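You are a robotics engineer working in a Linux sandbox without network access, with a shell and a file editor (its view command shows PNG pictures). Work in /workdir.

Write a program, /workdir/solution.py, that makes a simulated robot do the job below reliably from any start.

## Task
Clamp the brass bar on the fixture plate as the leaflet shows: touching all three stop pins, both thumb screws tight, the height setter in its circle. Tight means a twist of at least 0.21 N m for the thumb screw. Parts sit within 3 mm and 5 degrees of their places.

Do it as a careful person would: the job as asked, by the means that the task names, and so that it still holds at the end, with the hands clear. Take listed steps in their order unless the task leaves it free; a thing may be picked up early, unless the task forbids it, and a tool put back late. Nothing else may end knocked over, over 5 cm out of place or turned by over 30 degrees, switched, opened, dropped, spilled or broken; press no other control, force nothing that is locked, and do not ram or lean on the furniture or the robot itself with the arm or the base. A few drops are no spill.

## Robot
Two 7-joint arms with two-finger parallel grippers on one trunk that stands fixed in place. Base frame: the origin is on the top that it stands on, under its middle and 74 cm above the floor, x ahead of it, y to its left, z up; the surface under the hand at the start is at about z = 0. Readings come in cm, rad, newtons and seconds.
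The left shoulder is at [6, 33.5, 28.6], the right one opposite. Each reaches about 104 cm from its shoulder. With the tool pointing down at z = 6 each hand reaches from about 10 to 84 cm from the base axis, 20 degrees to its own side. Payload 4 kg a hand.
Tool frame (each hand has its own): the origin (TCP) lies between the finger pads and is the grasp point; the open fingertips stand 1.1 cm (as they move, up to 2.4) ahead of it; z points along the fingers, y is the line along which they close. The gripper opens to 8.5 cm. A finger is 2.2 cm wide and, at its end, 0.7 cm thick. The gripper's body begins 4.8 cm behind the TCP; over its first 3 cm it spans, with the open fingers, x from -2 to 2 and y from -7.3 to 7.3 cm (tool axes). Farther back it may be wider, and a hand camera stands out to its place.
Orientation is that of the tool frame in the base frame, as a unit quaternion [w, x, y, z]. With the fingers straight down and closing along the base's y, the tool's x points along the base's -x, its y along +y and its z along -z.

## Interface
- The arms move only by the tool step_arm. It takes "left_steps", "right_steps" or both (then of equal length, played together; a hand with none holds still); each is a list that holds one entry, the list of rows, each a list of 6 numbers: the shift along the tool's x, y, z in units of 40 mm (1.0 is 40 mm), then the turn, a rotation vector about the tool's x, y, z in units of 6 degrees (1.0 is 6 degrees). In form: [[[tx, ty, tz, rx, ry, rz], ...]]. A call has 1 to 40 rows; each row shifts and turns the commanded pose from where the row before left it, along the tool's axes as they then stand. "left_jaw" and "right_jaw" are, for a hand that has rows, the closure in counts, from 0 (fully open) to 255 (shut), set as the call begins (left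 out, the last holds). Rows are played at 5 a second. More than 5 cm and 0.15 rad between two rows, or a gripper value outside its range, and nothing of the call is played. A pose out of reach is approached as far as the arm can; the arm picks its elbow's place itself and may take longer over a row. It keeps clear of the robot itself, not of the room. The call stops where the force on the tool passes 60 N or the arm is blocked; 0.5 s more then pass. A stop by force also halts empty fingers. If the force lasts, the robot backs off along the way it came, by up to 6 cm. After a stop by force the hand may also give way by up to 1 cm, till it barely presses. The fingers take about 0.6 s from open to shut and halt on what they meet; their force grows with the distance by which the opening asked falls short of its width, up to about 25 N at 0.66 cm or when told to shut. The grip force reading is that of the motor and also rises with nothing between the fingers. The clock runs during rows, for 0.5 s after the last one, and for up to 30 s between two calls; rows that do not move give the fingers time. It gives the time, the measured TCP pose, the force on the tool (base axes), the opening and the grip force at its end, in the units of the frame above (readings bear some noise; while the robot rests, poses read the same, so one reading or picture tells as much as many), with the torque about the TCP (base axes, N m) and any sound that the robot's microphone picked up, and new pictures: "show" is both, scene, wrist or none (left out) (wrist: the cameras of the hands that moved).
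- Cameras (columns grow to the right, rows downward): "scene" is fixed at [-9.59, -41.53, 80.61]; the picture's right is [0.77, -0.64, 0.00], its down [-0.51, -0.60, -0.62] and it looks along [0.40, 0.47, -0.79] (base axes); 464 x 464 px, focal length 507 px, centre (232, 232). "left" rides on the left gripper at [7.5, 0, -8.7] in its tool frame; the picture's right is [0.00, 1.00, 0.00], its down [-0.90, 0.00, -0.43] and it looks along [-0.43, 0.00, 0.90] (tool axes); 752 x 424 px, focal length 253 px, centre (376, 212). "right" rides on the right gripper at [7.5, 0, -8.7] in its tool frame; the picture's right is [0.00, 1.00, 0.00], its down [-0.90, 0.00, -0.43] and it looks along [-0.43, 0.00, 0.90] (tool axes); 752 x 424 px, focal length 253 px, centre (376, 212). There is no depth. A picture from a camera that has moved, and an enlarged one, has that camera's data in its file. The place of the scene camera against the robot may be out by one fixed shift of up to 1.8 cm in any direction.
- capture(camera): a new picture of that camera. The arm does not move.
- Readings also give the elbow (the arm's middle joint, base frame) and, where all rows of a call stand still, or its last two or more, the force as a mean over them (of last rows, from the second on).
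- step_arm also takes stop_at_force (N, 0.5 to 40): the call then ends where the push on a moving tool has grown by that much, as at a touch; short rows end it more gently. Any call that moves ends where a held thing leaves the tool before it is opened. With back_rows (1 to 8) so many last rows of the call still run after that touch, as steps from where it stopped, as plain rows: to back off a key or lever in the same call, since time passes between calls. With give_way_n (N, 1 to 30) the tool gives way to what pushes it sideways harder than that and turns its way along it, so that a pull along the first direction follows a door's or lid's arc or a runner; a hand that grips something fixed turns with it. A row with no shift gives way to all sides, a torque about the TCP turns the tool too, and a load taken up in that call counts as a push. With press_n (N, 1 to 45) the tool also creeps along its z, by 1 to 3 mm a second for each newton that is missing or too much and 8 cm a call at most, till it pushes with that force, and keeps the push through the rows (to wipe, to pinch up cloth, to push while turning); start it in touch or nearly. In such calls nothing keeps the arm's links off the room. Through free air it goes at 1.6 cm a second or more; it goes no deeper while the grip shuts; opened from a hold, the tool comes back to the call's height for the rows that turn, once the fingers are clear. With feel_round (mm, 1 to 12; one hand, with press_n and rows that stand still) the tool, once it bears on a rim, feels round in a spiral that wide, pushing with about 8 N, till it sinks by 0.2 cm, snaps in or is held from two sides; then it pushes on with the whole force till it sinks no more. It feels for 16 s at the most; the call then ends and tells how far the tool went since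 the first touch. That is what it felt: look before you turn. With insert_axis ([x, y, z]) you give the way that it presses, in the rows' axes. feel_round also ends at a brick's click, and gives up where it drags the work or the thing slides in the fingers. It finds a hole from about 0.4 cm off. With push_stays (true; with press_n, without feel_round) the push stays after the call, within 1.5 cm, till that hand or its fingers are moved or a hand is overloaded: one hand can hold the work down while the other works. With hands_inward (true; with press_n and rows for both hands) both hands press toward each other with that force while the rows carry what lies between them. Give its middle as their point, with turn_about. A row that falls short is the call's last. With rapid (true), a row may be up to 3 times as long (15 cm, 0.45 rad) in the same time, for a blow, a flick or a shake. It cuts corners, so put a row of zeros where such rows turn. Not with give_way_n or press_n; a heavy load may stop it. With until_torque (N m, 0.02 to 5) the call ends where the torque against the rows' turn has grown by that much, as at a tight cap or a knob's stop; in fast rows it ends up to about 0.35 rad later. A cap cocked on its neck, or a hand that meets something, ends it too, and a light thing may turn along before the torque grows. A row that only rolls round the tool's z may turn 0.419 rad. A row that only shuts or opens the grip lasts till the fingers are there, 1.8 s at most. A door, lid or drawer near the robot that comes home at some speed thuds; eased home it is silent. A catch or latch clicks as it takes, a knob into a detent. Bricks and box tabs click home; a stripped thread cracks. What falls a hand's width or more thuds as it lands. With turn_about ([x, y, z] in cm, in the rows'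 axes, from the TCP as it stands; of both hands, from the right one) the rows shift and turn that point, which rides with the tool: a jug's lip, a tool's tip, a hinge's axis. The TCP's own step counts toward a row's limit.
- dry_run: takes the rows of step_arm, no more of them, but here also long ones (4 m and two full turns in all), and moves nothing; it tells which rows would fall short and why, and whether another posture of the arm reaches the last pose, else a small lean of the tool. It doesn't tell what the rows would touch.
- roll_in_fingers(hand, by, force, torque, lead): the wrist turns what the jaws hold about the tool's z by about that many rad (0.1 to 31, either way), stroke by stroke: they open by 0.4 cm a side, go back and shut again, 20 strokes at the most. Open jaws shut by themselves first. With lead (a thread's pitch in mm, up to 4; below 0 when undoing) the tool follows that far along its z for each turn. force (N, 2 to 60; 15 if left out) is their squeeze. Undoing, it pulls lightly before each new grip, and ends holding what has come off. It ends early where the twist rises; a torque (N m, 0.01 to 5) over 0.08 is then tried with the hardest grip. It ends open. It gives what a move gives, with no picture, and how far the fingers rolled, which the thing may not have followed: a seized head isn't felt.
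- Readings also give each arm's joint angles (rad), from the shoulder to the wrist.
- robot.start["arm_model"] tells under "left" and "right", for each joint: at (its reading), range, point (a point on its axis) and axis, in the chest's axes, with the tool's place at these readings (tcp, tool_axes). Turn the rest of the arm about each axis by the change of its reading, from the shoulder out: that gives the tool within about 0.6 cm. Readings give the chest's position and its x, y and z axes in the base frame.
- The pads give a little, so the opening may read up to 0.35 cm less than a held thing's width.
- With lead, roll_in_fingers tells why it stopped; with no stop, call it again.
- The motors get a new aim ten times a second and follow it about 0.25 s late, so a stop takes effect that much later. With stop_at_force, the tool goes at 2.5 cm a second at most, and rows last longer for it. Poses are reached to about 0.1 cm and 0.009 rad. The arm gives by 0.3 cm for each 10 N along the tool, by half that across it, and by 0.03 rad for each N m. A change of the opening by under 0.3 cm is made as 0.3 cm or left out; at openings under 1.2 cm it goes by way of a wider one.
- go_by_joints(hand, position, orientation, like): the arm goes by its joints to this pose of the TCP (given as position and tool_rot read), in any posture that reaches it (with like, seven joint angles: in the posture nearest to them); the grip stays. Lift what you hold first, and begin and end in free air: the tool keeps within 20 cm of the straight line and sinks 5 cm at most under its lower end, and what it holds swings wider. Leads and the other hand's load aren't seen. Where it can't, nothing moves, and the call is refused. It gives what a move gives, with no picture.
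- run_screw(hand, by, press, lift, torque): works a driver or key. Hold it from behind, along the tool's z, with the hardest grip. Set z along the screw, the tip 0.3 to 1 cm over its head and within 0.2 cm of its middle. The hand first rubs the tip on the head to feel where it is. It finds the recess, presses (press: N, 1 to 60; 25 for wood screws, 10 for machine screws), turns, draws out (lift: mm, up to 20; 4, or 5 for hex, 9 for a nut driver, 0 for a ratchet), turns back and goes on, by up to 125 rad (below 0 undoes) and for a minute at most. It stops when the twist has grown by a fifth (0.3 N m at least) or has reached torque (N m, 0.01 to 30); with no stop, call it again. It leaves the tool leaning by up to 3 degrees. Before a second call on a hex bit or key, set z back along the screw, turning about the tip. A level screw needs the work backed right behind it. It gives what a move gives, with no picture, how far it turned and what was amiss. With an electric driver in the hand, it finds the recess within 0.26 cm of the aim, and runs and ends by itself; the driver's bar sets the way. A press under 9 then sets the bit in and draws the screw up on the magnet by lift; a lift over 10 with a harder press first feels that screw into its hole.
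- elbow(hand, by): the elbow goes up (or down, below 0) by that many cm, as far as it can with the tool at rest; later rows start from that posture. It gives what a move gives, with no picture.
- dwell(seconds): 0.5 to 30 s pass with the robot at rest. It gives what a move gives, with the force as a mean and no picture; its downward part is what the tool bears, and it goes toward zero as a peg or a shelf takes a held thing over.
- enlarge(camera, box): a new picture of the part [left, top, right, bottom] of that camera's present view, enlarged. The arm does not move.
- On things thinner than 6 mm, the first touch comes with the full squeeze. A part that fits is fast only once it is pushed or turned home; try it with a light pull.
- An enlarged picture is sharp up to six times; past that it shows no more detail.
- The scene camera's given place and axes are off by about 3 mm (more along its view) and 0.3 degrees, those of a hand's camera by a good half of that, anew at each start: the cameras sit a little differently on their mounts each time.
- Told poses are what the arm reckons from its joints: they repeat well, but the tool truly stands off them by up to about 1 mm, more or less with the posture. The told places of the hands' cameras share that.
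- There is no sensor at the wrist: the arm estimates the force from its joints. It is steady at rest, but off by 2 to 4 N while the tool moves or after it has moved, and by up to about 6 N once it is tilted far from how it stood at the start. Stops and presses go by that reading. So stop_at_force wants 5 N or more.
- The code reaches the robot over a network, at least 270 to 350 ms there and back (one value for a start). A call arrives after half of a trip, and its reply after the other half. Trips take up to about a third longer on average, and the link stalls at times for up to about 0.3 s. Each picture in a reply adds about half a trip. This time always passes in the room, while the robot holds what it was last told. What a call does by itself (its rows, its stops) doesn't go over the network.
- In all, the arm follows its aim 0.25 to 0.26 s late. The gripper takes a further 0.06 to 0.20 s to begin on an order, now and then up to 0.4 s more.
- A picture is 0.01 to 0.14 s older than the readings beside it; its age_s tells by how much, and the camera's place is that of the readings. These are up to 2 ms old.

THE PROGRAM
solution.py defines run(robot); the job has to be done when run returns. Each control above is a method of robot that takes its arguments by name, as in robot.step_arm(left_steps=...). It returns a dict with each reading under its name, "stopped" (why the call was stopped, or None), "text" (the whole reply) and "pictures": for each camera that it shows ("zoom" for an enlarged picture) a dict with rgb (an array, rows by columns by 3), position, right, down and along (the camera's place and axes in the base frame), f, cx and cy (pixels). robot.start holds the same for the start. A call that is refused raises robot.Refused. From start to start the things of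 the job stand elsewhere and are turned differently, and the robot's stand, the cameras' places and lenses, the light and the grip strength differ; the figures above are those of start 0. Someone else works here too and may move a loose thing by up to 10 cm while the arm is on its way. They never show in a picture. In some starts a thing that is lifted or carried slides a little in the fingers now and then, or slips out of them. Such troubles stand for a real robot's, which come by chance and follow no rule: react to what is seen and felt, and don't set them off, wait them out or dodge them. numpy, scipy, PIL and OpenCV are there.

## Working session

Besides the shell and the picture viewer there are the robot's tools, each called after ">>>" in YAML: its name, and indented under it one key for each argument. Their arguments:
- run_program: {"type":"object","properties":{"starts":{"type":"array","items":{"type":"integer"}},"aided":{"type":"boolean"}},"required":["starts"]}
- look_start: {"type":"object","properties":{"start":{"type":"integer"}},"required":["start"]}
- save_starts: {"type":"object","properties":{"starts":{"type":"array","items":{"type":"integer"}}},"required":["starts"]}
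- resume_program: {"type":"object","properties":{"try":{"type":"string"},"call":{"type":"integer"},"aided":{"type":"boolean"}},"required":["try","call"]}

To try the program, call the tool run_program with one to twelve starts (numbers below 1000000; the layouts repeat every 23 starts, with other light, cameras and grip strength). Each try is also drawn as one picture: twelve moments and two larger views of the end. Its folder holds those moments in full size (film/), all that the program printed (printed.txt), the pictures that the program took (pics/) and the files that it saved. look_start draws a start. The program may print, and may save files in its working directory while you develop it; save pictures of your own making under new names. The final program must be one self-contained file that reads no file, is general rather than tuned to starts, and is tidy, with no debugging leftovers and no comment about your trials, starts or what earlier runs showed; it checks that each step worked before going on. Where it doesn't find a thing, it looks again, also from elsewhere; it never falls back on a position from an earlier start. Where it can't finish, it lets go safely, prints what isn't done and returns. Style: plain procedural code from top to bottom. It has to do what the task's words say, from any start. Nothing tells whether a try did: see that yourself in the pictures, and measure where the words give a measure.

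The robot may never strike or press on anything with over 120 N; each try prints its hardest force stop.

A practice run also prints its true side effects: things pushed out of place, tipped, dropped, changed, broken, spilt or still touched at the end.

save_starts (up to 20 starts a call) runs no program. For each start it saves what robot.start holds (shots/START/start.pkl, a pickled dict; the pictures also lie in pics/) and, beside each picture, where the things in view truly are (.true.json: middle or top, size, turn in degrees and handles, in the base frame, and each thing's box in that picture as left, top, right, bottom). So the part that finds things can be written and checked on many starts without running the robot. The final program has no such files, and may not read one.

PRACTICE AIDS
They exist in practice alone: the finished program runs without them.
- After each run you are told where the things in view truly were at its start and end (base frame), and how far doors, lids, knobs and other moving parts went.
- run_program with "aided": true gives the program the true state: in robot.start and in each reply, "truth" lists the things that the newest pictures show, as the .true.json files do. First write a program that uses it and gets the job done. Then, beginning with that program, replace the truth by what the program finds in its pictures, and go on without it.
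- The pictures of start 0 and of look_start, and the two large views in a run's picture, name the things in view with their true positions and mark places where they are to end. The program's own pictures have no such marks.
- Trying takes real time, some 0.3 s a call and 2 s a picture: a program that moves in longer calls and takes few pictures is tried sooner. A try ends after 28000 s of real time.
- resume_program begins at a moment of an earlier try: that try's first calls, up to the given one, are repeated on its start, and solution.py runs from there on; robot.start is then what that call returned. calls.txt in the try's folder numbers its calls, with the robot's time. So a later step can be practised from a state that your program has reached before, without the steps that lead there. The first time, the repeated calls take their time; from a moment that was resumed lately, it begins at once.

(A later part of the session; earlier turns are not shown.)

```bash
cd /workdir && cat src/55_parts.py src/60_plan.py
```

```text
def coloured_section(kind):
    return next(section for section in ROUND[kind] if section[3] == COLOUR[kind])


def coloured_middle(kind, pose):
    return carried(pose, np.mean(coloured_section(kind)[1:3]) * UP) if kind in ROUND else pose[:3, 3]


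def look_alikes(kind, pose):
    """The solids near a part, itself aside, that have much the same colour."""
    solids = tall_solids() + (S['fixed']['plate'] if kind == 'screw' else [])
    for part in S['parts']:
        alike = part['kind'] == kind or {part['kind'], kind} == {'post', 'bar'}
        if alike and part is not S['held'] and np.linalg.norm(part['pose'][:3, 3] - pose[:3, 3]) > 1.0:
            solids += part_solids(part['kind'], part['pose'])
    return nearby(solids, pose[:3, 3])


def overlap(kind, pose, views, screens):
    """From 0 to 1, how well a part's coloured surface and that colour in the pictures coincide."""
    solids, middle = part_solids(kind, pose), coloured_middle(kind, pose)
    which = ROUND[kind].index(coloured_section(kind)) if kind in ROUND else 0
    span = np.linalg.norm(solids[which][1][1:] if kind in ROUND else solids[which][1]) + 0.6
    square = span * map_grid((-1, -1), (1.01, 1.01), 0.08).reshape(-1, 2)
    screens, others = nearby(screens, middle), look_alikes(kind, pose)
    rings = np.array([(x, y, r) for x, y, r, colour in RINGS if colour == RING_OF.get(kind)]).reshape(-1, 3)
    both, either = 0.0, 1e-6
    for view in views:
        eye = camera(view)[:3, 3]
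        sight = unit(middle - eye)
        aside = unit(np.cross(sight, camera(view)[:3, 1]))
        rays = unit(middle + square @ np.array([aside, np.cross(sight, aside)]) - eye)
        depths = np.array([ray_depths([solid], eye, rays) for solid in solids])
        covered = np.isfinite(depths[which]) & (depths.argmin(0) == which)
        depth = np.minimum(depths.min(0), np.linalg.norm(middle - eye))
        spots = pixels(view, eye + 10 * rays)
        on_plate = carried(np.linalg.inv(S['plate']), eye + rays * (PLATE_TOP - eye[2]) / rays[:, 2:])
        to_rings = np.linalg.norm(on_plate[:, None, :2] - rings[:, :2], axis=2) - rings[:, 2]
        blur = 2.0 * np.linalg.norm(middle - eye) / view['f']
        telling = (in_picture(view, spots) & (ray_depths(screens + view['screens'], eye, rays) > depth - 0.1)
                   & np.isinf(ray_depths(others, eye, rays)) & (np.abs(to_rings + 0.18) > 0.2 + blur).all(1))
        alike = likeness(COLOUR[kind], shades(view, spots[None]))[0]
        both += np.minimum(alike, covered)[telling].sum()
        either += max(np.maximum(alike, covered)[telling].sum(), 0.25 * covered.sum())
    return both / either


def resting_pose(kind, spot, floor, tilt, yaw):
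    """A part at rest on a floor, tipped toward yaw, with its coloured section over a spot."""
    if kind in FLAT:
        return frame([*spot[:2], floor + FLAT[kind][2]], turn(yaw * UP))
    axes = turn(yaw * UP) @ turn([0, tilt, 0])
    height = max(r * np.sin(tilt) - z * np.cos(tilt) for r, *ends, _ in ROUND[kind] for z in ends)
    middle = np.array(spot[:2]) - np.mean(coloured_section(kind)[1:3]) * axes[:2, 2]
    return frame([*middle, floor + height], axes)


def floors_at(kind, spot, solids):
    """The heights at which a part may stand near a spot: on the bench, on a thing or in a hole."""
    floors = {0.0}
    for pose, half, is_round in solids:
        top = round(pose[2, 3] + half[2], 1)
        gap = distance_to([(pose, half, is_round)], np.array([[*spot[:2], pose[2, 3]]]))[0]
        if not is_round and top < 5 and half[1] < 20 and gap < 1.0:
            floors.add(top)
            if top > 1.9 and kind in SINKS:
                floors.add(top - SINKS[kind])
            if gap < -0.7:
                floors.discard(0.0)
    return sorted(floors)


def settle(kind, pose, views, screens, reaches):
    """Fit a part that rests on its floor; gives its pose and a score from 0 to 1."""
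    upright = kind in ROUND and abs(pose[2, 2]) > 0.9
    pose, agreement = fit(kind, pose, views, (1, 1, 1e-3, 1e-4, 1e-4, 1e-4 if upright else 0.4), reaches,
                          screens, pivot=coloured_middle(kind, pose))
    odds = 0.8 if kind != 'button' and pose[2, 2] < -0.9 else 1.0
    return pose, odds * agreement * (1.0 if kind == 'strap' else overlap(kind, pose, views, screens))


def identify(kind, spot, views, screens, yaw=0.0):
    """Try each way that a part can rest near a spot; gives the best pose and its score."""
    views = nearest_views(views, np.array(spot), 4)
    if not views:
        return None, 0.0
    if kind in FLAT:
        ways = [(0, yaw), (0, yaw + PI)] if kind == 'strap' else [(0, yaw)]
    else:
        yaws = np.arange(0, PI if kind == 'pin' else 2 * PI, PI / 10 if kind == 'screw' else PI / 6)
        ways = [(tilt, yaw) for tilt in np.radians(TILTS[kind]) for yaw in (yaws if np.sin(tilt) > 0.5 else [0])]
    tries = [settle(kind, resting_pose(kind, spot, floor, *way), views[:2], screens, (0.6, 0.35, 0.2))
             for floor in floors_at(kind, spot, screens) for way in ways]
    tries.sort(key=lambda item: -item[1])
    return max((settle(kind, pose, views, screens, (0.5, 0.4, 0.3, 0.2, 0.15, 0.12)) for pose, _ in tries[:4]),
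               key=lambda item: item[1])


def strap_features(shade):
    """Edges by direction, and dark spots the size of a strap's holes."""
    light = shade.mean(2)
    dx, dy = np.gradient(cv2.GaussianBlur(light, (0, 0), 0.6))
    soft = 1 / (dx * dx + dy * dy + 0.05 ** 2)
    dark = ramp(cv2.GaussianBlur(light, (0, 0), 3) - cv2.GaussianBlur(light, (0, 0), 0.8), 0, 0.4)
    return np.dstack([dx * dx * soft, dx * dy * soft, dy * dy * soft, dark])


def flat_candidates(kind, views, grid):
    """Places and yaws at which the pictures suggest a bar or a strap."""
    top = 2 * FLAT[kind][2]
    if kind == 'bar':
        layer = overhead(views, grid, top, lambda shade: likeness('yellow', shade))[0][..., 0]
        pose = find_block(kind, layer, grid, top)[0]
        return [(pose[:3, 3], heading(pose[:3, 0]))]
    xx, xy, yy, dark = np.moveaxis(overhead(views, grid, top, strap_features)[0], 2, 0)

    def layers(yaw):
        c, s = np.cos(yaw), np.sin(yaw)
        along = c * c * xx + 2 * c * s * xy + s * s * yy
        return [xx + yy - 2 * along, 2 * along - xx - yy, dark]

    template = rim_points(FLAT[kind], 0, 0, 1) + [(x, 0, 2) for x in STRAP_HOLES] * 7
    score, yaw = match(layers, template, np.radians(np.arange(-180, 180, 5)))
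    fixtures = [solid for name in ('plate', 'tray', 'rack') for solid in S['fixed'].get(name, [])]
    score[distance_to(fixtures + tall_solids(), np.dstack([grid, 0 * score + top])) < 0.8] = 0
    return [(np.array([*grid[cell], top]), yaw[cell]) for cell in peaks(score, 2.0, 0.25, 5)]


def dark_patches(shade):
    """Where a map is dark and grey, shadows and things wider than a knob aside."""
    light = shade[..., 1]
    around = cv2.morphologyEx(light, cv2.MORPH_CLOSE, cv2.getStructuringElement(cv2.MORPH_ELLIPSE, (21, 21)))
    return ramp(around - light, 0.3, 0.8) * likeness('steel', shade)


def round_candidates(kind, views, grid):
    """The places at which the pictures agree on a part's colour."""
    heights = {'screw': (1.5, 3.7), 'setter': (0.3, 2.0)}.get(kind, (0.8, 1.8, 3.4))
    radius = coloured_section(kind)[0]
    off = np.linalg.norm(map_grid((-2, -2), (2.01, 2.01), CELL), axis=2)
    kernel = np.exp(-((off - radius) / 0.35) ** 2 if kind == 'setter' else -(off / radius / 0.7) ** 2)
    feature = dark_patches if kind == 'screw' else lambda shade: likeness(COLOUR[kind], shade)
    blobs = np.stack([cv2.filter2D(overhead(views, grid, height, feature)[0][..., 0], -1, kernel / kernel.sum())
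                      for height in heights])
    rings = holes_for(kind) if kind in SINKS else []
    for ring in rings:
        blobs[:, np.linalg.norm(grid - ring[:2], axis=2) < 1.7] = 0
    for blob, height in zip(blobs, heights):
        blob[distance_to(bench_solids(), np.dstack([grid, 0 * blob + height]), 1.0) < 0.3] = 0
    if kind == 'screw':
        footprint = [box(S['plate'], (*FLAT['plate'][:2], 50))]
        blobs[1, distance_to(footprint + S['fixed'].get('tray', []), np.dstack([grid, 0 * blobs[0] + 1])) > -1.0] = 0
        blobs[0, distance_to(footprint, np.dstack([grid, 0 * blobs[0]])) < 1.0] = 0
    spots = [np.array([*grid[cell], heights[blobs[:, cell[0], cell[1]].argmax()]])
             for cell in peaks(blobs.max(0), 2 * radius, 0.04, missing(kind) + 3)]
    spots += [ring + 0.5 * UP for ring in rings if (ring[:2] > grid[0, 0]).all() and (ring[:2] < grid[-1, -1]).all()]
    return [(spot, 0.0) for spot in spots]


def holes_for(kind):
    return [carried(S['plate'], [x, y, PLATE_TOP / 2]) for x, y, _, colour in RINGS if colour == RING_OF[kind]]


def missing(kind):
    return WANTED[kind] - sum(part['kind'] == kind for part in S['parts'])


def find_parts(views, low, high, strictness=1.0):
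    """Add the missing parts that the pictures show in this stretch of the bench."""
    grid = map_grid(np.maximum(low, S['bench'][0]), np.minimum(high, S['bench'][1]), CELL)
    for kind in ('bar', 'strap', 'setter', 'post', 'button', 'pin', 'screw'):
        if missing(kind) == 0 or grid.size == 0:
            continue
        screens = bench_solids()
        places = (round_candidates if kind in ROUND else flat_candidates)(kind, views, grid)
        tries = [identify(kind, spot, views, screens, yaw) for spot, yaw in places]
        note('tries', kind, [(pose, round(score, 2)) for pose, score in tries if score > 0.05])
        for pose, score in sorted(tries, key=lambda item: -item[1]):
            if score < strictness * SURE[kind] or missing(kind) == 0:
                break
            refuted = any(item == kind and np.linalg.norm(place - pose[:3, 3]) < 1.5 for item, place in S['absent'])
            if not refuted and distance_to(bench_solids(), pose[None, :3, 3])[0] > 0.1:
                S['parts'].append({'kind': kind, 'pose': pose, 'home': None})


def overview(shift=0.0):
    """Pictures of the whole bench from both hands."""
    views = []
    for hand, side in SIDE.items():
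        set_jaw(hand, 0)
        for x, y, yaw, tilt in STATIONS:
            if go_to(hand, frame([x + shift, y * side, 30], hand_axes(np.radians(yaw * side), np.radians(tilt)))):
                views.append(wide_view(hand))
    return views


def survey():
    """Find the room, the plate and the parts; tells whether the plate was found."""
    views = []
    for shift in (0, 3):
        views += overview(shift)
        for hand in SIDE:
            balance_white(hand, views)
        measure_room(views)
        if find_fixtures(views):
            find_parts(views, *S['bench'])
            return True
    return False


def views_of(place, count):
    """Pictures of a place on the bench from above, from several sides."""
    axes = [hand_axes(yaw, tilt) for yaw in np.arange(0, 2 * PI, PI / 6) for tilt in (0, 0.3, -0.3, 0.6)]
    tools = np.array([frame([*place[:2], 1] - 19 * item[:, 2], item) for item in axes])
    views, used = [], np.zeros(len(tools))
    for _ in range(count + 2):
        merit = np.array([merits(hand, tools, 0 * UP, opening(hand), bench_solids(), 0) - used
                          - 0.1 * np.abs(posture(hand, tools)[0] - joints(hand)).max(1)
                          - 0.02 * np.linalg.norm(tool_pose(hand)[:3, 3] - place) for hand in SIDE])
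        which, i = np.unravel_index(merit.argmax(), merit.shape)
        if len(views) == count or not np.isfinite(merit[which, i]):
            break
        used += 3 * np.abs(tools[:, :3, 1] @ tools[i, :3, 1]) ** 2
        if go_to(list(SIDE)[which], tools[i]):
            views.append(wide_view(list(SIDE)[which]))
    return views


def look_round(place):
    """Look again at the loose parts round a place, and for the missing ones."""
    note('look round', place)
    views = views_of(place, 2)
    for part in list(S['parts']):
        spot = coloured_middle(part['kind'], part['pose'])
        if part['home'] is None and np.linalg.norm(spot - place) < 14 and nearest_views(views, spot, 1):
            score = settle(part['kind'], part['pose'], views, bench_solids([part]), (0.3, 0.2, 0.15))[1]
            if score < 0.6 * SURE[part['kind']]:
                forget(part)
    if views:
        find_parts(views, place[:2] - 18, place[:2] + 18)


def forget(part):
    note('forget', part['kind'], part['pose'])
    S['parts'] = [item for item in S['parts'] if item is not part]


# ---------------------------------------------------------------- choosing grasps

def top_of(solid):
    return solid[0][2, 3] + np.abs(solid[0][2, :3]) @ solid[1]


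def floor_under(pose, solids):
    """The height of what a part at this pose rests on."""
    column = pose[:3, 3] - np.outer(np.arange(0, 5, 0.5), UP)
    return max([0.0] + [top_of(solid) for solid in solids
                        if top_of(solid) < pose[2, 3] + 0.2 and distance_to([solid], column).min() < 0])


def is_upright(pose):
    return pose[2, 2] > 0.9


def variants(kind, pose):
    """The poses, all with a level y axis, that a part's symmetry makes the same as this one."""
    if kind == 'strap':
        return [pose]
    step = PI / 12 if kind in ROUND and abs(pose[2, 2]) > 0.9 else PI
    poses = [pose @ frame(0, turn(angle * UP)) for angle in np.arange(0, 2 * PI, step)]
    return poses + [item @ frame(0, turn([0, PI, 0])) for item in poses if kind == 'pin' and step == PI]


def pinches(kind, pose, floor, cramped):
    """Where fingers can close on a part: its pose, their lowest point, their line, the width, a cost."""
    found = []
    for variant in variants(kind, pose):
        across, on_end = variant[:3, 1], kind in ROUND and abs(pose[2, 2]) > 0.9
        places = [(carried(variant, [along, 0, 0]) if kind in FLAT else coloured_middle(kind, variant),
                   across, WIDTH[kind], 0.25 * rank) for rank, along in enumerate(HOLD_AT[kind])]
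        if cramped and kind == 'screw' and not on_end:
            places.append((carried(variant, -0.3 * UP), across, 0.8, 0.3))
        elif cramped and kind in ROUND and not on_end:
            places.append((variant[:3, 3].copy(), variant[:3, 2], 2 * ROUND[kind][-1][2] + 0.3, 0.3))
        for low, line_of, width, cost in places:
            if on_end and is_upright(pose):
                low = carried(variant, HOLD_AT[kind][0] * UP)
            else:
                low[2] = max(floor + 0.25, low[2] - 1.2)
            for skew in (0, 0.3, -0.3) if cramped and not on_end else (0,):
                for side in (1, -1) if kind == 'strap' or line_of is not across else (1,):
                    found.append((variant, low, heading(side * line_of) + skew,
                                  width + 1.5 * abs(skew), cost + 2 * abs(skew)))
    return found


def grasps(kind, pose, floor, cramped):
    """Ways to take a part. In a cramped place these include skewed, off-centre and rolled ones."""
    found = []
    for variant, low, line_of, width, cost in pinches(kind, pose, floor, cramped):
        rolls = (0, 0.15, -0.15) if cramped and 2 < width < 4 else (0,)
        for tilt, shift, roll in itertools.product(np.radians([0, 15, 30, 40, 50, 60, -15, -30, -40]),
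                                                   (0, 0.7, -0.7) if cramped else (0,), rolls):
            ahead, lean = hand_axes(line_of + PI / 2)[:, 0], np.sin(tilt)
            axes = turn(roll * ahead) @ hand_axes(line_of + PI / 2, tilt)
            tip = (low + shift * ahead + 1.1 * lean * axes[:, 0]
                   + (1.1 * abs(lean) * (1 - abs(lean)) + abs(roll) * (width / 2 + 1)) * UP)
            tool = frame(tip - tip_ahead(width) * axes[:, 2], axes)
            found.append({'pick': tool, 'grip': np.linalg.inv(tool) @ variant, 'width': width,
                          'open': width + (0.7 if cramped else PLAY), 'cramped': cramped,
                          'away': -HOVER * axes[:, 2] if cramped else HOVER * UP,
                          'merit': -cost - 0.7 * abs(shift) - 3 * abs(roll)})
    return found


def merits(hand, tools, aways, width, solids, floor):
    """How good each tool pose is to come down to; minus infinity where that cannot be done."""
    idle = other(hand)
    solids = [solid for solid in solids if top_of(solid) > floor + 0.05]
    solids += arm_solids(idle, posture(idle, rest_pose(idle)[None])[0])
    lowest, possible = posture(hand, tools)
    gaps = np.where(possible & (tools[:, 2, 2] < -0.46), 1.4, -np.inf)
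    for share in (0, 0.3, 0.6, 1):
        alive = np.flatnonzero(gaps > 0.15)
        if len(alive) == 0:
            break
        q, possible = posture(hand, shifted(tools, share * aways)[alive])
        possible &= np.abs(q - lowest[alive]).max(1) < 0.7
        gap = clearance(hand, q, width, solids, floor=floor) - 0.4 * share ** 2
        gaps[alive] = np.where(possible, np.minimum(gaps[alive], gap), -np.inf)
    strain = ramp(np.minimum(lowest - JOINT_LOW, JOINT_HIGH - lowest), 0.2, 0).sum(1)
    return np.where(gaps > 0.15, 3 * np.sqrt(np.abs(gaps)) + 2 * tools[:, 2, 2] ** 2 - 0.5 * strain, -np.inf)


def pick_options(kind, pose, solids, cramped=False):
    """For each hand and each way to hold a part, the best way to pick it up."""
    floor = floor_under(pose, solids)
    ways, options = grasps(kind, pose, floor, cramped), []
    for hand, width in itertools.product(SIDE, {way['open'] for way in ways}):
        group = [way for way in ways if way['open'] == width]
        tools, aways = (np.array([way[key] for way in group]) for key in ('pick', 'away'))
        change = shifted(tools, aways) - tool_pose(hand)
        travel = np.linalg.norm(change[:, :3, 3], axis=1) / 3 + 2 * np.linalg.norm(change[:, :3, :3], axis=(1, 2))
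        merit = merits(hand, tools, aways, width, solids, floor) - 0.5 * np.minimum(travel, 1) - 0.02 * travel
        options += [dict(way, hand=hand, merit=way['merit'] + gain)
                    for way, gain in zip(group, merit) if np.isfinite(gain)]
    best = {}
    for option in sorted(options, key=lambda item: -item['merit']):
        best.setdefault((option['hand'], *np.round(option['grip'][:3, 2:].ravel(), 2)), option)
    return list(best.values())[:12 if cramped else None]


def transfer(kind, picks, target, solids, final):
    """The best of the picks from which the part can be put down at a target, or None."""
    poses = np.array(variants(kind, target))
    moves = []
    for hand in SIDE:
        usable = [pick for pick in picks if pick['hand'] == hand and (not final or suits(kind, pick['grip']))]
        if not usable:
            continue
        tools = np.concatenate([poses @ np.linalg.inv(pick['grip']) for pick in usable])
        if kind in ROUND and abs(target[2, 2]) < 0.9:
            tips = tools[:, 2, 3] + tip_ahead(WIDTH[kind]) * tools[:, 2, 2] - 1.1 * np.abs(tools[:, 2, 0])
            tools[:, 2, 3] += np.clip(0.22 - tips, 0, 0.5)
        starts = np.repeat(posture(hand, np.array([pick['pick'] for pick in usable]))[0], len(poses), 0)
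        merit = (merits(hand, tools, HOVER * UP, usable[0]['open'], solids, floor_under(target, solids))
                 + np.repeat([pick['merit'] for pick in usable], len(poses))
                 + 2 * final * tools[:, 2, 2] ** 2 - 0.05 * np.abs(posture(hand, tools)[0] - starts).max(1))
        i = merit.argmax()
        if np.isfinite(merit[i]):
            moves.append(dict(usable[i // len(poses)], place=tools[i], target=poses[i % len(poses)],
                              merit=merit[i], final=final))
    return max(moves, key=lambda move: move['merit'], default=None)


def suits(kind, grip):
    """Whether a part so held can be fitted: straight below the hand, a screw also toward the camera."""
    return grip[2, 2] < -0.99 or (kind == 'screw' and grip[2, 2] < -0.6 and grip[0, 2] < 0)


def free_spots(kind, solids):
    """A few open places on the bench that both hands reach."""
    grid = map_grid((12, -40), (56, 40), CELL * 4)
    points = np.dstack([grid, np.full(grid.shape[:2], 0.5)])
    room = distance_to(solids, points, 10.0)
    score = room - 0.04 * np.linalg.norm(grid - S['plate'][:2, 3], axis=2)
    for hand in SIDE:
        reach = np.linalg.norm(grid - shoulder(hand)[:2], axis=2)
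        score -= 3 * ramp(reach, 31, 25) + 3 * ramp(reach, 62, 68)
    score[room < (7.0 if kind in ('bar', 'strap', 'screw') else 4.0)] = -np.inf
    return [grid[cell] for cell in peaks(score, 7 * CELL, -20, 4)]


def staging(kind, picks, tilt, goal, solids):
    """A move that leaves a part at this tilt on an open place from where it can go on, or None."""
    lying = kind in FLAT or np.sin(tilt) > 0.5
    last = kind in FLAT or kind == 'screw' or not lying
    for spot in free_spots(kind, solids):
        targets = [resting_pose(kind, spot, 0, tilt, yaw) for yaw in np.arange(8 if lying else 1) * PI / 4]
        moves = [transfer(kind, picks, target, solids, False) for target in targets]
        for move in sorted(filter(None, moves), key=lambda item: -item['merit']):
            then = goal if last else resting_pose(kind, spot, 0, 0, 0)
            if goal is None or tilt > 3 or transfer(kind, pick_options(kind, move['target'], solids),
                                                    then, solids, last):
                return move
    return None


def plan(part, goal, ignored=()):
    """The next move of a part: to its goal, else to an open place from where the goal is nearer.

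    With no goal, it is only moved out of the way.
    """
    kind, solids = part['kind'], bench_solids([part, *ignored])
    picks = pick_options(kind, part['pose'], solids)
    move = transfer(kind, picks, goal, solids, True) if picks and goal is not None else None
    present = np.arccos(np.clip(part['pose'][2, 2], -1, 1))
    for tilt in [angle for angle in np.radians(TILTS.get(kind, (0,))) if angle in (0, PI / 2)] + [present]:
        if picks and move is None:
            move = staging(kind, picks, tilt, goal, solids)
    return move or staging(kind, pick_options(kind, part['pose'], solids, True), present, goal, solids)


def next_move(kind, goal):
    """The part to move next for a step, and how: one of this kind, else one that is in the way."""
    loose = [part for part in S['parts'] if part['home'] is None]
    blocked = [part for part in loose if floor_under(part['pose'], S['fixed']['plate']) > 0]
    options = [(part, plan(part, goal if part['kind'] == kind else None)) for part in blocked]
    if not any(move for _, move in options):
        options = [(part, plan(part, goal)) for part in loose if part['kind'] == kind and not is_buried(part)]
    options = [(part, move) for part, move in options if move]
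    if options:
        return max(options, key=lambda item: item[1]['merit'] + 10 * item[1]['final'] - 10 * item[1]['cramped'])
    for part in [part for part in loose if part['kind'] == kind]:
        apart = [np.linalg.norm(item['pose'][:3, 3] - part['pose'][:3, 3]) for item in loose]
        near = [loose[i] for i in np.argsort(apart)[1:] if apart[i] < 22]
        for count in range(1, len(near) + 1):
            if plan(part, goal, near[:count]):
                for blocker in near[count - 1::-1]:
                    move = plan(blocker, None)
                    if move:
                        return blocker, move
                break
    return None, None


def is_buried(part):
    """Whether another part rests on this one."""
    solids = part_solids(part['kind'], part['pose'])
    return any(floor_under(item['pose'], solids) > 0 for item in S['parts'] if item is not part)


def goals():
    """The leaflet's steps up to the thumb screws: each part's kind and its pose on the plate."""
    steps = []
    for kind in SINKS:
        height = ROUND[kind][-1][2] - SINKS[kind]
        steps += [(kind, frame(hole + height * UP)) for hole in holes_for(kind)]
    steps.append(('bar', S['plate'] @ frame([0, 0, 2.6], turn(PI / 2 * UP))))
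    steps += [('strap', S['plate'] @ frame([0, 7.9 * s, 3.8], turn(s * PI / 2 * UP))) for s in (-1, 1)]
    steps += [('screw', S['plate'] @ frame([0, 7.6 * s, 4.0])) for s in (-1, 1)]
    return steps + [('setter', S['plate'] @ frame([0, 0, 4.2]))]
```

```bash
cd /workdir && cat src/70_handle.py src/90_run.py; cat tools/dev.py build.sh tools/lg.sh
```

```text
# ---------------------------------------------------------------- handling parts

def ends_of(kind, pose):
    return carried(pose, np.outer((-1, 1), [FLAT[kind][0], 0, 0] if kind in FLAT else ROUND[kind][-1][2] * UP))


def inspect(hand, part):
    """Look closely at a loose part and set its pose right; tells whether it is still there."""
    kind, screens = part['kind'], bench_solids([part])
    view = close_view(hand, ends_of(kind, part['pose']), WIDTH[kind] / 2 + 2.2)
    kept, kept_score = settle(kind, part['pose'], [view], screens, (0.6, 0.45, 0.3, 0.2, 0.12, 0.1))
    pose, score = identify(kind, coloured_middle(kind, kept if kept_score > SURE[kind] else part['pose']),
                           [view], screens, heading(kept[:3, 0]))
    note('inspect', kind, part['pose'], 'kept', kept, round(kept_score, 2), 'best', pose, round(score, 2))
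    if score < 1.12 * kept_score:
        pose, score = kept, kept_score
    if score < SURE[kind]:
        return False
    part['pose'] = pose
    return True


def hover_of(move):
    return shifted(move['pick'], move['away'])


def approach(part, move, goal):
    """Bring a hand over a part, as it truly lies; gives the move as then planned, or None."""
    for _ in range(4):
        hand = move['hand']
        if not go_to(hand, hover_of(move)):
            return None
        set_jaw(hand, move['open'])
        if not inspect(hand, part):
            place = part['pose'][:3, 3]
            S['absent'].append((part['kind'], place))
            forget(part)
            look_round(place)
            return None
        move = plan(part, goal)
        if move is None or (move['hand'] == hand and angle_between(tool_pose(hand), move['pick']) < 0.35
                            and np.linalg.norm(tool_pose(hand)[:3, 3] - hover_of(move)[:3, 3]) < 2):
            return move
    return None


def still_holds(hand):
    return abs(opening(hand) - S['gripped']) < 0.35


def let_go(hand, width, away):
    """Open the fingers and draw back."""
    set_jaw(hand, width)
    S['held'] = None
    slide(hand, shifted(tool_pose(hand), away), 1.2)


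def take(part, move):
    """Come down on a part, grip and lift it; tells whether the hand then holds it."""
    hand = move['hand']
    if abs(opening(hand) - move['open']) > 0.25:
        set_jaw(hand, move['open'])
    reached = slide(hand, hover_of(move)) and slide(hand, move['pick'], 0.4, stop_at_force=10)
    if reached:
        set_jaw(hand, 0)
    note('take', part['kind'], reached, opening(hand), tool_pose(hand)[:3, 3] - move['pick'][:3, 3])
    if not reached or abs(opening(hand) - move['width']) > 0.5:
        let_go(hand, move['open'], hover_of(move)[:3, 3] - tool_pose(hand)[:3, 3])
        return False
    S.update(held=part, gripped=opening(hand), grip=np.linalg.inv(tool_pose(hand)) @ move['pick'] @ move['grip'])
    if not move['cramped']:
        S['grip'][1, 3] = 0
    slide(hand, shifted(tool_pose(hand), move['away']), 1.0)
    return still_holds(hand)


def lower(hand, pose, force=8):
    """Come down to a pose, the last of the way slowly; gives by how much the tool stays above it."""
    near = shifted(pose, UP)
    if tool_pose(hand)[2, 3] < near[2, 3] + 0.3 or slide(hand, near, 0.5, stop_at_force=10):
        slide(hand, shifted(pose, -0.1 * UP), 0.15, stop_at_force=force)
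    note('lower', round(tool_pose(hand)[2, 3] - pose[2, 3], 2), S['now'][hand + '_contact_force'], opening(hand))
    return tool_pose(hand)[2, 3] - pose[2, 3]


def set_down(part, move):
    """Leave the held part on an open place; tells whether it is there."""
    hand = move['hand']
    lower(hand, move['place'])
    held = still_holds(hand)
    part['pose'] = move['target']
    let_go(hand, move['open'] + 0.6, HOVER * UP)
    return held


def sighted_shift(view, anchor):
    """By how much a picture shows the plate, or a fitted part, off its known place."""
    kind, pose = ('plate', S['plate']) if anchor is None else (anchor['kind'], anchor['pose'])
    screens = [solid for solid in bench_solids([anchor]) if top_of(solid) > PLATE_TOP + 0.1]
    if S['held']:
        screens += part_solids(S['held']['kind'], view['tool'] @ S['grip'])
    seen, agreement = fit(kind, pose, [view], (0.15, 0.15, 1e-3, 1e-4, 1e-4, 1e-3), (0.3, 0.2, 0.12, 0.08), screens)
    note('shift', kind, (seen - pose)[:3, 3], round(agreement, 2))
    return (seen - pose)[:3, 3] * (agreement > 0.15)


def aim(hand, target, anchor):
    """Look at the held part over its target; gives the tool pose that puts it there."""
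    kind, tool = S['held']['kind'], tool_pose(hand)
    held = tool @ S['grip']
    view = close_view(hand, [*ends_of(kind, held), *ends_of(kind, target)], WIDTH[kind] / 2 + 2.2)
    pivot = carried(tool, (tip_ahead(opening(hand)) - 0.5) * UP)
    doubt = (0.3, 0.1, 0.04, 0.01, 0.06, 0.01)
    seen, agreement = fit(kind, held, [view], doubt, (0.4, 0.3, 0.2, 0.12, 0.08), axes=tool[:3, :3], pivot=pivot)
    note('aim', kind, ((seen - held)[:3, 3] @ tool[:3, :3]), np.degrees(Rotation.from_matrix(seen[:3, :3] @ held[:3, :3].T).as_rotvec() @ tool[:3, :3]), round(agreement, 2))
    if agreement > 0.2:
        held, S['grip'] = seen, np.linalg.inv(tool) @ seen
    target = shifted(target, sighted_shift(view, anchor))
    if kind in ROUND:
        target[:3, :3] = turn(np.cross(held[:3, 2], UP)) @ held[:3, :3]
    return target @ np.linalg.inv(S['grip'])


def feel_for_hole(hand):
    """Press the held part down and feel round for its hole."""
    command('step_arm', **{hand + '_steps': [[[0.0] * 6] * 3]}, press_n=8, feel_round=3,
            insert_axis=[*map(float, -tool_pose(hand)[2, :3])])
    note('feel', S['now']['stopped'])


def insert(hand, target, depth, anchor):
    """Bring the held part down on its target, which it enters by this depth; tells whether it did."""
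    pose = aim(hand, target, anchor)
    for _ in range(3):
        above = shifted(pose, (depth + 0.7) * UP)
        if not slide(hand, above, 0.5, stop_at_force=10) and tool_pose(hand)[2, 3] > above[2, 3]:
            slide(hand, shifted(tool_pose(hand), 0.7 * UP))
        if not still_holds(hand):
            return False
        pose = aim(hand, target, anchor)
        slide(hand, shifted(pose, (tool_pose(hand) - pose)[2, 3] * UP))
        short = lower(hand, pose, 6)
        if short > max(depth - 0.35, 0.25) and depth > 0 and still_holds(hand):
            feel_for_hole(hand)
            short = tool_pose(hand)[2, 3] - pose[2, 3]
        if short < max(depth - 0.35, 0.25) or depth == 0:
            return still_holds(hand)
    return False


def is_seated(hand, part, target):
    """Look at a part just let go; tells whether it sits at its target. One not seen is sought again."""
    kind = part['kind']
    view = close_view(hand, ends_of(kind, target), WIDTH[kind] / 2 + 2.5)
    part['pose'] = target
    shift = sighted_shift(view, None)
    screens = bench_solids([part])
    doubt = (0.015, 0.015, 0.5, 1e-4, 1e-4, 1e-4) if kind in RING_OF else (0.4, 0.4, 1e-3, 1e-4, 1e-4, 0.05)
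    seen, agreement = fit(kind, shifted(target, shift), [view], doubt, (0.5, 0.35, 0.2, 0.12, 0.08), screens)
    score = agreement * (1.0 if kind == 'strap' else overlap(kind, seen, [view], screens))
    part['pose'] = shifted(seen, -shift)
    note('seated', kind, (part['pose'] - target)[:3, 3], round(np.degrees(angle_between(seen, target)), 1), round(score, 2))
    if score < SURE[kind]:
        seek(part, target[:3, 3])
    return score >= SURE[kind] and np.linalg.norm((part['pose'] - target)[:3, 3]) < 0.35


def fitted(kind, near):
    return min((part for part in S['parts'] if part['kind'] == kind and part['home'] is not None),
               key=lambda part: np.linalg.norm((part['pose'] - near)[:3, 3]))


def push_bar(hand):
    """Push the held bar to its end pin, then press it to the two side pins with one open finger."""
    ahead, along = S['plate'][:3, :2].T
    slide(hand, shifted(tool_pose(hand), 0.8 * along), 0.1, stop_at_force=14)
    note('end push', tool_pose(hand)[:3, 3], S['now'][hand + '_contact_force'], opening(hand))
    set_jaw(hand, WIDTH['bar'] + PLAY)
    S['held'], start = None, tool_pose(hand)
    slide(hand, shifted(start, 1.3 * ahead), 0.1, stop_at_force=12)
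    note('push', (tool_pose(hand) - start)[:3, 3], S['now'][hand + '_contact_force'], opening(hand))
    slide(hand, shifted(tool_pose(hand), 0.5 * along), 0.1)
    note('drag', (tool_pose(hand) - start)[:3, 3], S['now'][hand + '_contact_force'], opening(hand))
    slide(hand, shifted(tool_pose(hand), (0.2 - (tool_pose(hand) - start)[:3, 3] @ ahead) * ahead), 0.2)


def move_over(points, aways, width):
    """Bring the better placed hand, fingers down, so that a point of it lies over a place."""
    tools = np.array([frame(points[1] - hand_axes(yaw) @ points[0], hand_axes(yaw))
                      for yaw in np.arange(0, 2 * PI, PI / 12)])
    merit = np.array([merits(hand, tools, aways, width, bench_solids(S['parts']), 0)
                      - 0.1 * np.abs(posture(hand, tools)[0] - joints(hand)).max(1)
                      - 0.02 * np.linalg.norm(tool_pose(hand)[:3, 3] - points[1]) for hand in SIDE])
    for which, i in zip(*np.unravel_index(np.argsort(-merit, axis=None)[:4], merit.shape)):
        if np.isfinite(merit[which, i]) and go_to(list(SIDE)[which], shifted(tools[i], aways)):
            set_jaw(list(SIDE)[which], width)
            return list(SIDE)[which]
    return None


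def touches_pins(bar):
    """Look straight down between the bar and each stop pin; tells whether no gap shows."""
    gaps = []
    for hole in holes_for('pin'):
        contact = hole + 0.6 * unit(bar['pose'][:3, 3] - hole) + 2 * UP
        hand = move_over((CAMERA_IN_TOOL, contact + 17 * UP), 0 * UP, 5.0)
        if hand is None:
            return False
        view = close_view(hand, [contact], 1.5)
        shift = sighted_shift(view, None)
        seen = fit('bar', shifted(bar['pose'], shift), [view], (0.2, 0.2, 1e-3, 1e-4, 1e-4, 0.02),
                   (0.3, 0.2, 0.12, 0.08, 0.06), bench_solids([bar]))[0]
        gaps.append(distance_to(part_solids('bar', seen), (hole + shift + 1.6 * UP)[None])[0] - WIDTH['pin'] / 2)
    note('gaps', np.round(gaps, 3).tolist().__repr__())
    return max(gaps) < GAP_ALLOWED


def install(part, move):
    """Fit the held part at its goal; tells whether it sits there."""
    hand, kind, target = move['hand'], part['kind'], move['target']
    depth = {**SINKS, 'strap': 0.8, 'screw': 3.5}.get(kind, 0.0)
    anchor = fitted('strap', target) if kind == 'screw' else None
    short_of_pins = -0.2 * (S['plate'][:3, 0] + S['plate'][:3, 1]) * (kind == 'bar')
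    if not insert(hand, shifted(target, short_of_pins), depth, anchor):
        return False
    if kind == 'bar':
        push_bar(hand)
    let_go(hand, move['open'], HOVER * UP)
    return is_seated(hand, part, target) and (kind != 'bar' or touches_pins(part))


def seek(part, place):
    """Look for a part that is not where it was."""
    forget(part)
    look_round(place * [1, 1, 0])


def put_aside(part, move):
    """Leave the held part on an open place, else where it came from, else right below the hand."""
    hand, kind = move['hand'], part['kind']
    slide(hand, shifted(tool_pose(hand), max(move['place'][2, 3] + HOVER - tool_pose(hand)[2, 3], 0) * UP), 1.0)
    hold = dict(move, pick=tool_pose(hand), grip=S['grip'])
    aside = staging(kind, [hold], np.arccos(np.clip(part['pose'][2, 2], -1, 1)), None, bench_solids())
    for way in filter(None, (aside, dict(move, place=move['pick'], target=part['pose']))):
        if go_to(hand, shifted(way['place'], HOVER * UP)):
            return set_down(part, way)
    if still_holds(hand):
        slide(hand, shifted(tool_pose(hand), -tool_pose(hand)[2, 3] * UP), 0.5, stop_at_force=8)
        let_go(hand, move['open'], HOVER * UP)
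    return False


def carry_out(part, move):
    """Make one move with a part; tells whether the part then sits at its goal."""
    hand = move['hand']
    note('move', part['kind'], hand, move['pick'], move['place'], move['final'], move['cramped'])
    if take(part, move) and go_to(hand, shifted(move['place'], HOVER * UP)) and still_holds(hand):
        if move['final'] and install(part, move):
            return True
        if not move['final'] and not set_down(part, move):
            seek(part, tool_pose(hand)[:3, 3])
    if S['held'] is not None and not (still_holds(hand) and put_aside(part, move)):
        S['held'] = None
        seek(part, tool_pose(hand)[:3, 3])
    return False


def fit_part(kind, goal):
    """Do one step of the leaflet; tells whether a part of this kind then sits at its goal."""
    surveys = 0
    for _ in range(20):
        part, move = next_move(kind, goal)
        if move is None:
            if surveys == 2:
                return False
            surveys += 1
            find_parts(overview(2.0 * surveys), *S['bench'], strictness=1 / surveys)
            continue
        move = approach(part, move, goal if part['kind'] == kind else None)
        if move is not None and carry_out(part, move):
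            part['home'] = goal
            return True
    return False


# ---------------------------------------------------------------- the thumb screws

def twist(hand, angle, torque, force=15):
    """Turn the knob between the fingers; tells whether its twist rose to the torque."""
    reply = command('roll_in_fingers', hand=hand, by=angle, force=force, torque=torque, lead=PITCH)
    note('twist', angle, torque, reply.get('fingers rolled'), tool_pose(hand))
    return 'twist' in (reply['stopped'] or '')


def tighten(screw, fully):
    """Run a thumb screw down on its strap, or then tighten it fully; tells whether it held."""
    knob = screw['pose'][:3, 3] + 1.7 * UP
    hand = move_over((tip_ahead(WIDTH['screw']) * UP, knob), HOVER * UP, WIDTH['screw'] + 1.2)
    if hand is None:
        return False
    shift = sighted_shift(close_view(hand, [knob], 4.0), fitted('strap', screw['pose']))
    held = False
    if slide(hand, shifted(tool_pose(hand), shift - HOVER * UP), 0.4, stop_at_force=10):
        for _ in range(4):
            if fully:
                twist(hand, 0.6, 2 * TIGHT, 60)
            held = twist(hand, 0.4, TIGHT) if fully else twist(hand, 13, SNUG)
            if held:
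                break
    slide(hand, shifted(tool_pose(hand), HOVER * UP), 1.2)
    return held and is_seated(hand, screw, shifted(screw['home'], -THREAD_RUN * UP))


def do_job():
    """Work through the leaflet; gives what is not done."""
    if not survey():
        return ['everything: the fixture plate was not found']
    undone = []
    for kind, goal in goals():
        note('step', kind)
        if kind == 'setter':
            screws = sorted((part for part in S['parts'] if part['kind'] == 'screw'), key=lambda part: part['home'][1, 3])
            for fully in (False, True):
                for screw in screws:
                    if not tighten(screw, fully):
                        undone.append('a thumb screw is not tight')
            if not touches_pins(fitted('bar', goal)):
                undone.append('the bar does not touch all three pins')
        if not fit_part(kind, goal):
            return undone + ['a ' + kind + ' is not fitted, nor are the parts after it']
    return undone


def run(robot):
    S.update(robot=robot, now=robot.start, parts=[], held=None, absent=[], white={},
             mount={hand: nominal_mount() for hand in SIDE}, bench=(np.array([0, -48.0]), np.array([62, 50.0])),
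             fixed={'unseen': [box(frame([70, 0, 0]), (25, 45, 24)), box(frame([72, 0, 100]), (10, 200, 100)),
                               box(frame([0, -62, 100]), (200, 10, 100))]})
    undone = do_job()
    for hand in SIDE:
        swing_to(hand, rest_pose(hand))
    print('Not done: ' + '; '.join(undone) + '.' if undone else 'Done.')


# ================= dev only
import pickle, time, traceback, os
DEV = {'calls': 0, 'truth': {}, 'log': None, 'looks': []}
NAMES = {'rest button': 'button', 'stop pin': 'pin', 'heel post': 'post', 'brass bar': 'bar', 'clamp strap': 'strap', 'thumb screw': 'screw', 'height setter': 'setter'}
def _fmt(a):
    if isinstance(a, np.ndarray) and a.shape == (4, 4):
        tilt = np.degrees(np.arccos(np.clip(a[2, 2], -1, 1))); v = a[:3, 0] if abs(a[2, 2]) > .95 or a[2, 2] < -.45 else -a[:3, 2]
        return '(%.2f,%.2f,%.2f t%.0f y%.0f)' % (*a[:3, 3], tilt, np.degrees(heading(v)))
    if isinstance(a, np.ndarray): return '[' + ' '.join('%.2f' % v for v in a.ravel()) + ']'
    if isinstance(a, (list, tuple)): return '[' + ' '.join(_fmt(x) for x in a) + ']'
    if isinstance(a, (float, np.floating)): return '%.2f' % a
    return str(a)
def note(*a):
    extra = ''
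    if a[0] in ('inspect', 'seated', 'aim') and DEV.get('last'):
        c = [t for t in DEV['last'] if NAMES.get(t['name']) == a[1]]
        if c:
            t = min(c, key=lambda t: np.linalg.norm(np.array(t['centre']) - tool_pose(DEV['hand'])[:3, 3] * [1, 1, .5]))
            extra = ' TRUE %s t%d y%d' % (t['centre'], t['tilt'], t['yaw'])
    DEV['log'].write('%4d %6.1f %s%s\n' % (DEV['calls'], S['now']['time_s'], ' '.join(_fmt(x) for x in a), extra)); DEV['log'].flush()
    if a[0] == 'step':
        pickle.dump(_snap(), open('S_%d.pkl' % DEV['calls'], 'wb'))
def _snap():
    return pickle.loads(pickle.dumps({k: ({a: b for a, b in v.items() if a not in ('pictures', 'truth')} if k == 'now' else v) for k, v in S.items() if k != 'robot'}))
class _Robot:
    def __init__(self, robot): self.r = robot; self.start = robot.start; self.Refused = robot.Refused
    def __getattr__(self, name):
        def call(**k):
            DEV['calls'] += 1
            try: r = getattr(self.r, name)(**k)
            except self.Refused as e:
                note('REFUSED', name, str(e)[:150]); raise
            if name in ('enlarge', 'capture'):
                DEV['last'] = r.get('truth'); DEV['hand'] = k['camera']
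                pic = list(r['pictures'].values())[0]
                pickle.dump((DEV['calls'], k['camera'], {a: b for a, b in pic.items() if a != 'rgb'}, _snap(), r.get('truth')), DEV['lookfile']); DEV['lookfile'].flush()
            elif r['stopped']: note('  stopped', name, r['stopped'][:110])
            return r
        return call
_run = run
def run(robot):
    DEV['log'] = open('log.txt', 'w'); DEV['lookfile'] = open('looks.pkl', 'wb')
    try: (dev_main if 'dev_main' in globals() else _run)(_Robot(robot))
    except Exception:
        DEV['log'].write(traceback.format_exc()); print('CRASH', traceback.format_exc()[-300:])
    DEV['log'].write('cpu %.0f\n' % time.process_time()); DEV['log'].close()
def resume(robot, path, calls):
    S.update(pickle.load(open(path, 'rb'))); DEV['calls'] = calls
    if not robot.start.get('pictures') or len(robot.start['pictures']) < 3:
        robot.start = dict(robot.start, pictures={h: dict(rgb=np.zeros((424, 752, 3), np.uint8), f=252.9, cx=376, cy=212) for h in SIDE})
    S['robot'] = robot
#!/bin/bash
# build.sh final | build.sh dev [extra.py]
cd /workdir
if [ "$1" = final ]; then cat src/*.py | grep -v '^ *note(' > solution.py; else cat src/*.py tools/dev.py $2 > solution.py; fi
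python3 -m py_compile solution.py && wc -l solution.py
#!/bin/bash
# lg.sh RUN FROM TO
awk -v a=${2:-0} -v b=${3:-9999} '($1>=a && $1<=b) || $1 !~ /^[0-9]+$/' /workdir/runs/$1/log.txt | grep -vE ' shift | push | drag ' | sed -E 's/ +/ /g; s/the force on the tool changed by as much as was asked.*/touch/' | cut -c1-${W:-200}
```

```bash
cd /workdir; ls runs | tail -20; cat tools/ld.py
```

```text
014_start9
015_start0
015_start16
016_start0
017_start0
018_start0
019_start0
020_start0
021_start25
021_start26
021_start27
021_start28
021_start29
021_start30
021_start31
021_start32
021_start33
021_start34
021_start35
021_start36
import pickle, glob, numpy as np, cv2, sys
def load(s):
    d = sorted(glob.glob(f'/workdir/runs/01[34]_start{s}/log.pkl'))[-1]
    start, log = pickle.load(open(d,'rb'))
    truth={}
    for r in [start]+[r for h,r in log]:
        for t in r.get('truth',[]): truth[(t['name'],tuple(t['centre']))]=t
    return start, log, list(truth.values())
def project(pic,P):
    d=np.asarray(P,float)-pic['position']; z=d@pic['along']
    return np.stack([pic['cx']+pic['f']*(d@pic['right'])/z, pic['cy']+pic['f']*(d@pic['down'])/z],-1), z
def src(*names):
    g={}
    fs=sorted(glob.glob('/workdir/src/*.py'))
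    for f in fs: exec(compile(open(f).read(),f,'exec'),g)
    return g
def setup(g,s):
    S=g['S']; S.clear(); st,log,truth=load(s)
    S.update(now=st,parts=[],held=None,fixed={},white={},mount={h:g['nominal_mount']() for h in g['SIDE']})
    views=[]
    for h,r in log:
        S['now']=r; views.append(g['as_view'](h,r['pictures'][h]))
    for h in g['SIDE']: g['balance_white'](h,views)
    return views,truth
def show(ims,cols,name='a'):
    ims=[np.ascontiguousarray(i) for i in ims]
    while len(ims)%cols: ims.append(ims[0]*0)
    cv2.imwrite(f'/workdir/view/{name}.png',np.vstack([np.hstack(ims[i:i+cols]) for i in range(0,len(ims),cols)])[...,::-1])
def u8(a): 
    a=np.clip(np.nan_to_num(a)*255,0,255).astype(np.uint8)[::-1,::-1]
    return a if a.ndim==3 and a.shape[2]==3 else np.dstack([a]*3)
NAMES={'rest button':'button','stop pin':'pin','heel post':'post','brass bar':'bar','clamp strap':'strap','thumb screw':'screw','height setter':'setter'}
def tparts(truth): return [dict(t,kind=NAMES[t['name']]) for t in truth if t['name'] in NAMES]
def desc(kind,pose):
    tilt=np.degrees(np.arccos(np.clip(pose[2,2],-1,1)))
    v=pose[:3,0] if kind in('bar','strap') else -pose[:3,2]
    return '%s(%.1f,%.1f,%.1f) t%.0f y%.0f'%(kind,*pose[:3,3],tilt,np.degrees(np.arctan2(v[1],v[0])))
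def crop(g,view,point,half=3.5,size=220,draw=()):
    c=g['pixels'](view,np.array(point,float)); sc=view['f']/((np.array(point)-g['camera'](view)[:3,3])@g['camera'](view)[:3,2])
    k=size/(2*half*sc); M=np.array([[k,0,size/2-k*(c[0]-.5)],[0,k,size/2-k*(c[1]-.5)]])
    im=cv2.warpAffine(view['rgb'],M,(size,size),flags=cv2.INTER_CUBIC)
    for kind,pose in draw:
        e=g['visible_edges'](kind,pose,view,[])
        for u in (g['pixels'](view,g['carried'](pose,e[0]))-c)*k+size/2:
            if 0<=u[0]<size and 0<=u[1]<size: im[int(u[1]),int(u[0])]=(0,255,0)
    return np.ascontiguousarray(im[::-1,::-1])
def true_pose(g,t):
    turn,frame,UP=g['turn'],g['frame'],g['UP']; k=t['kind']
    if k in g['FLAT']: return frame(t['centre'],turn(np.radians(t['yaw'])*UP))
    return frame(t['centre'],turn(np.radians(t['yaw']+180)*UP)@turn([0,np.radians(t['tilt']),0]))
def tdesc(tool):
    return '(%.0f,%.0f) y%.0f t%.0f'%(*tool[:2,3],np.degrees(np.arctan2(tool[1,0],tool[0,0])),np.degrees(np.arcsin(tool[2,0])))
def wire(g,view,solids,point,half,size):
    im=crop(g,view,point,half,size)[::-1,::-1].copy()
    c=g['pixels'](view,np.array(point,float)); sc=view['f']/((np.array(point)-g['camera'](view)[:3,3])@g['camera'](view)[:3,2]); k=size/(2*half*sc)
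    for pose,h,rd in solids:
        a=np.linspace(0,2*np.pi,40) if rd else np.pi/4+np.arange(5)*np.pi/2
        ring=np.stack([np.cos(a),np.sin(a)],1)*(1 if rd else 2**.5)
        for z in (-1,1):
            P=g['carried'](pose,np.column_stack([ring,0*a+z])*h)
            u=(g['pixels'](view,P)-c)*k+size/2
            if np.abs(u).max()<1e4: cv2.polylines(im,[u.astype(np.int32)],False,(0,255,0),1)
    return np.ascontiguousarray(im[::-1,::-1])
def looks(run):
    out={}
    with open(f'/workdir/runs/{run}/looks.pkl','rb') as f:
        while True:
            try: r=pickle.load(f)
            except EOFError: break
            out[r[0]]=r
    return out
def look(g,run,call,L=None):
    """restore S at a capture and give (view, truth)"""
    L=L or looks(run); c,hand,meta,snap,truth=L[call]
    g['S'].clear(); g['S'].update(pickle.loads(pickle.dumps(snap)))
    fs=sorted([x for x in glob.glob(f'/workdir/runs/{run}/pics/*.png') if '/000_' not in x],key=lambda x:int(x.split('/')[-1].split('_')[0]))
    f=fs[len(fs)-len(L)+sorted(L).index(call)]
    return g['as_view'](hand,dict(meta,rgb=cv2.imread(f)[...,::-1])),truth
```

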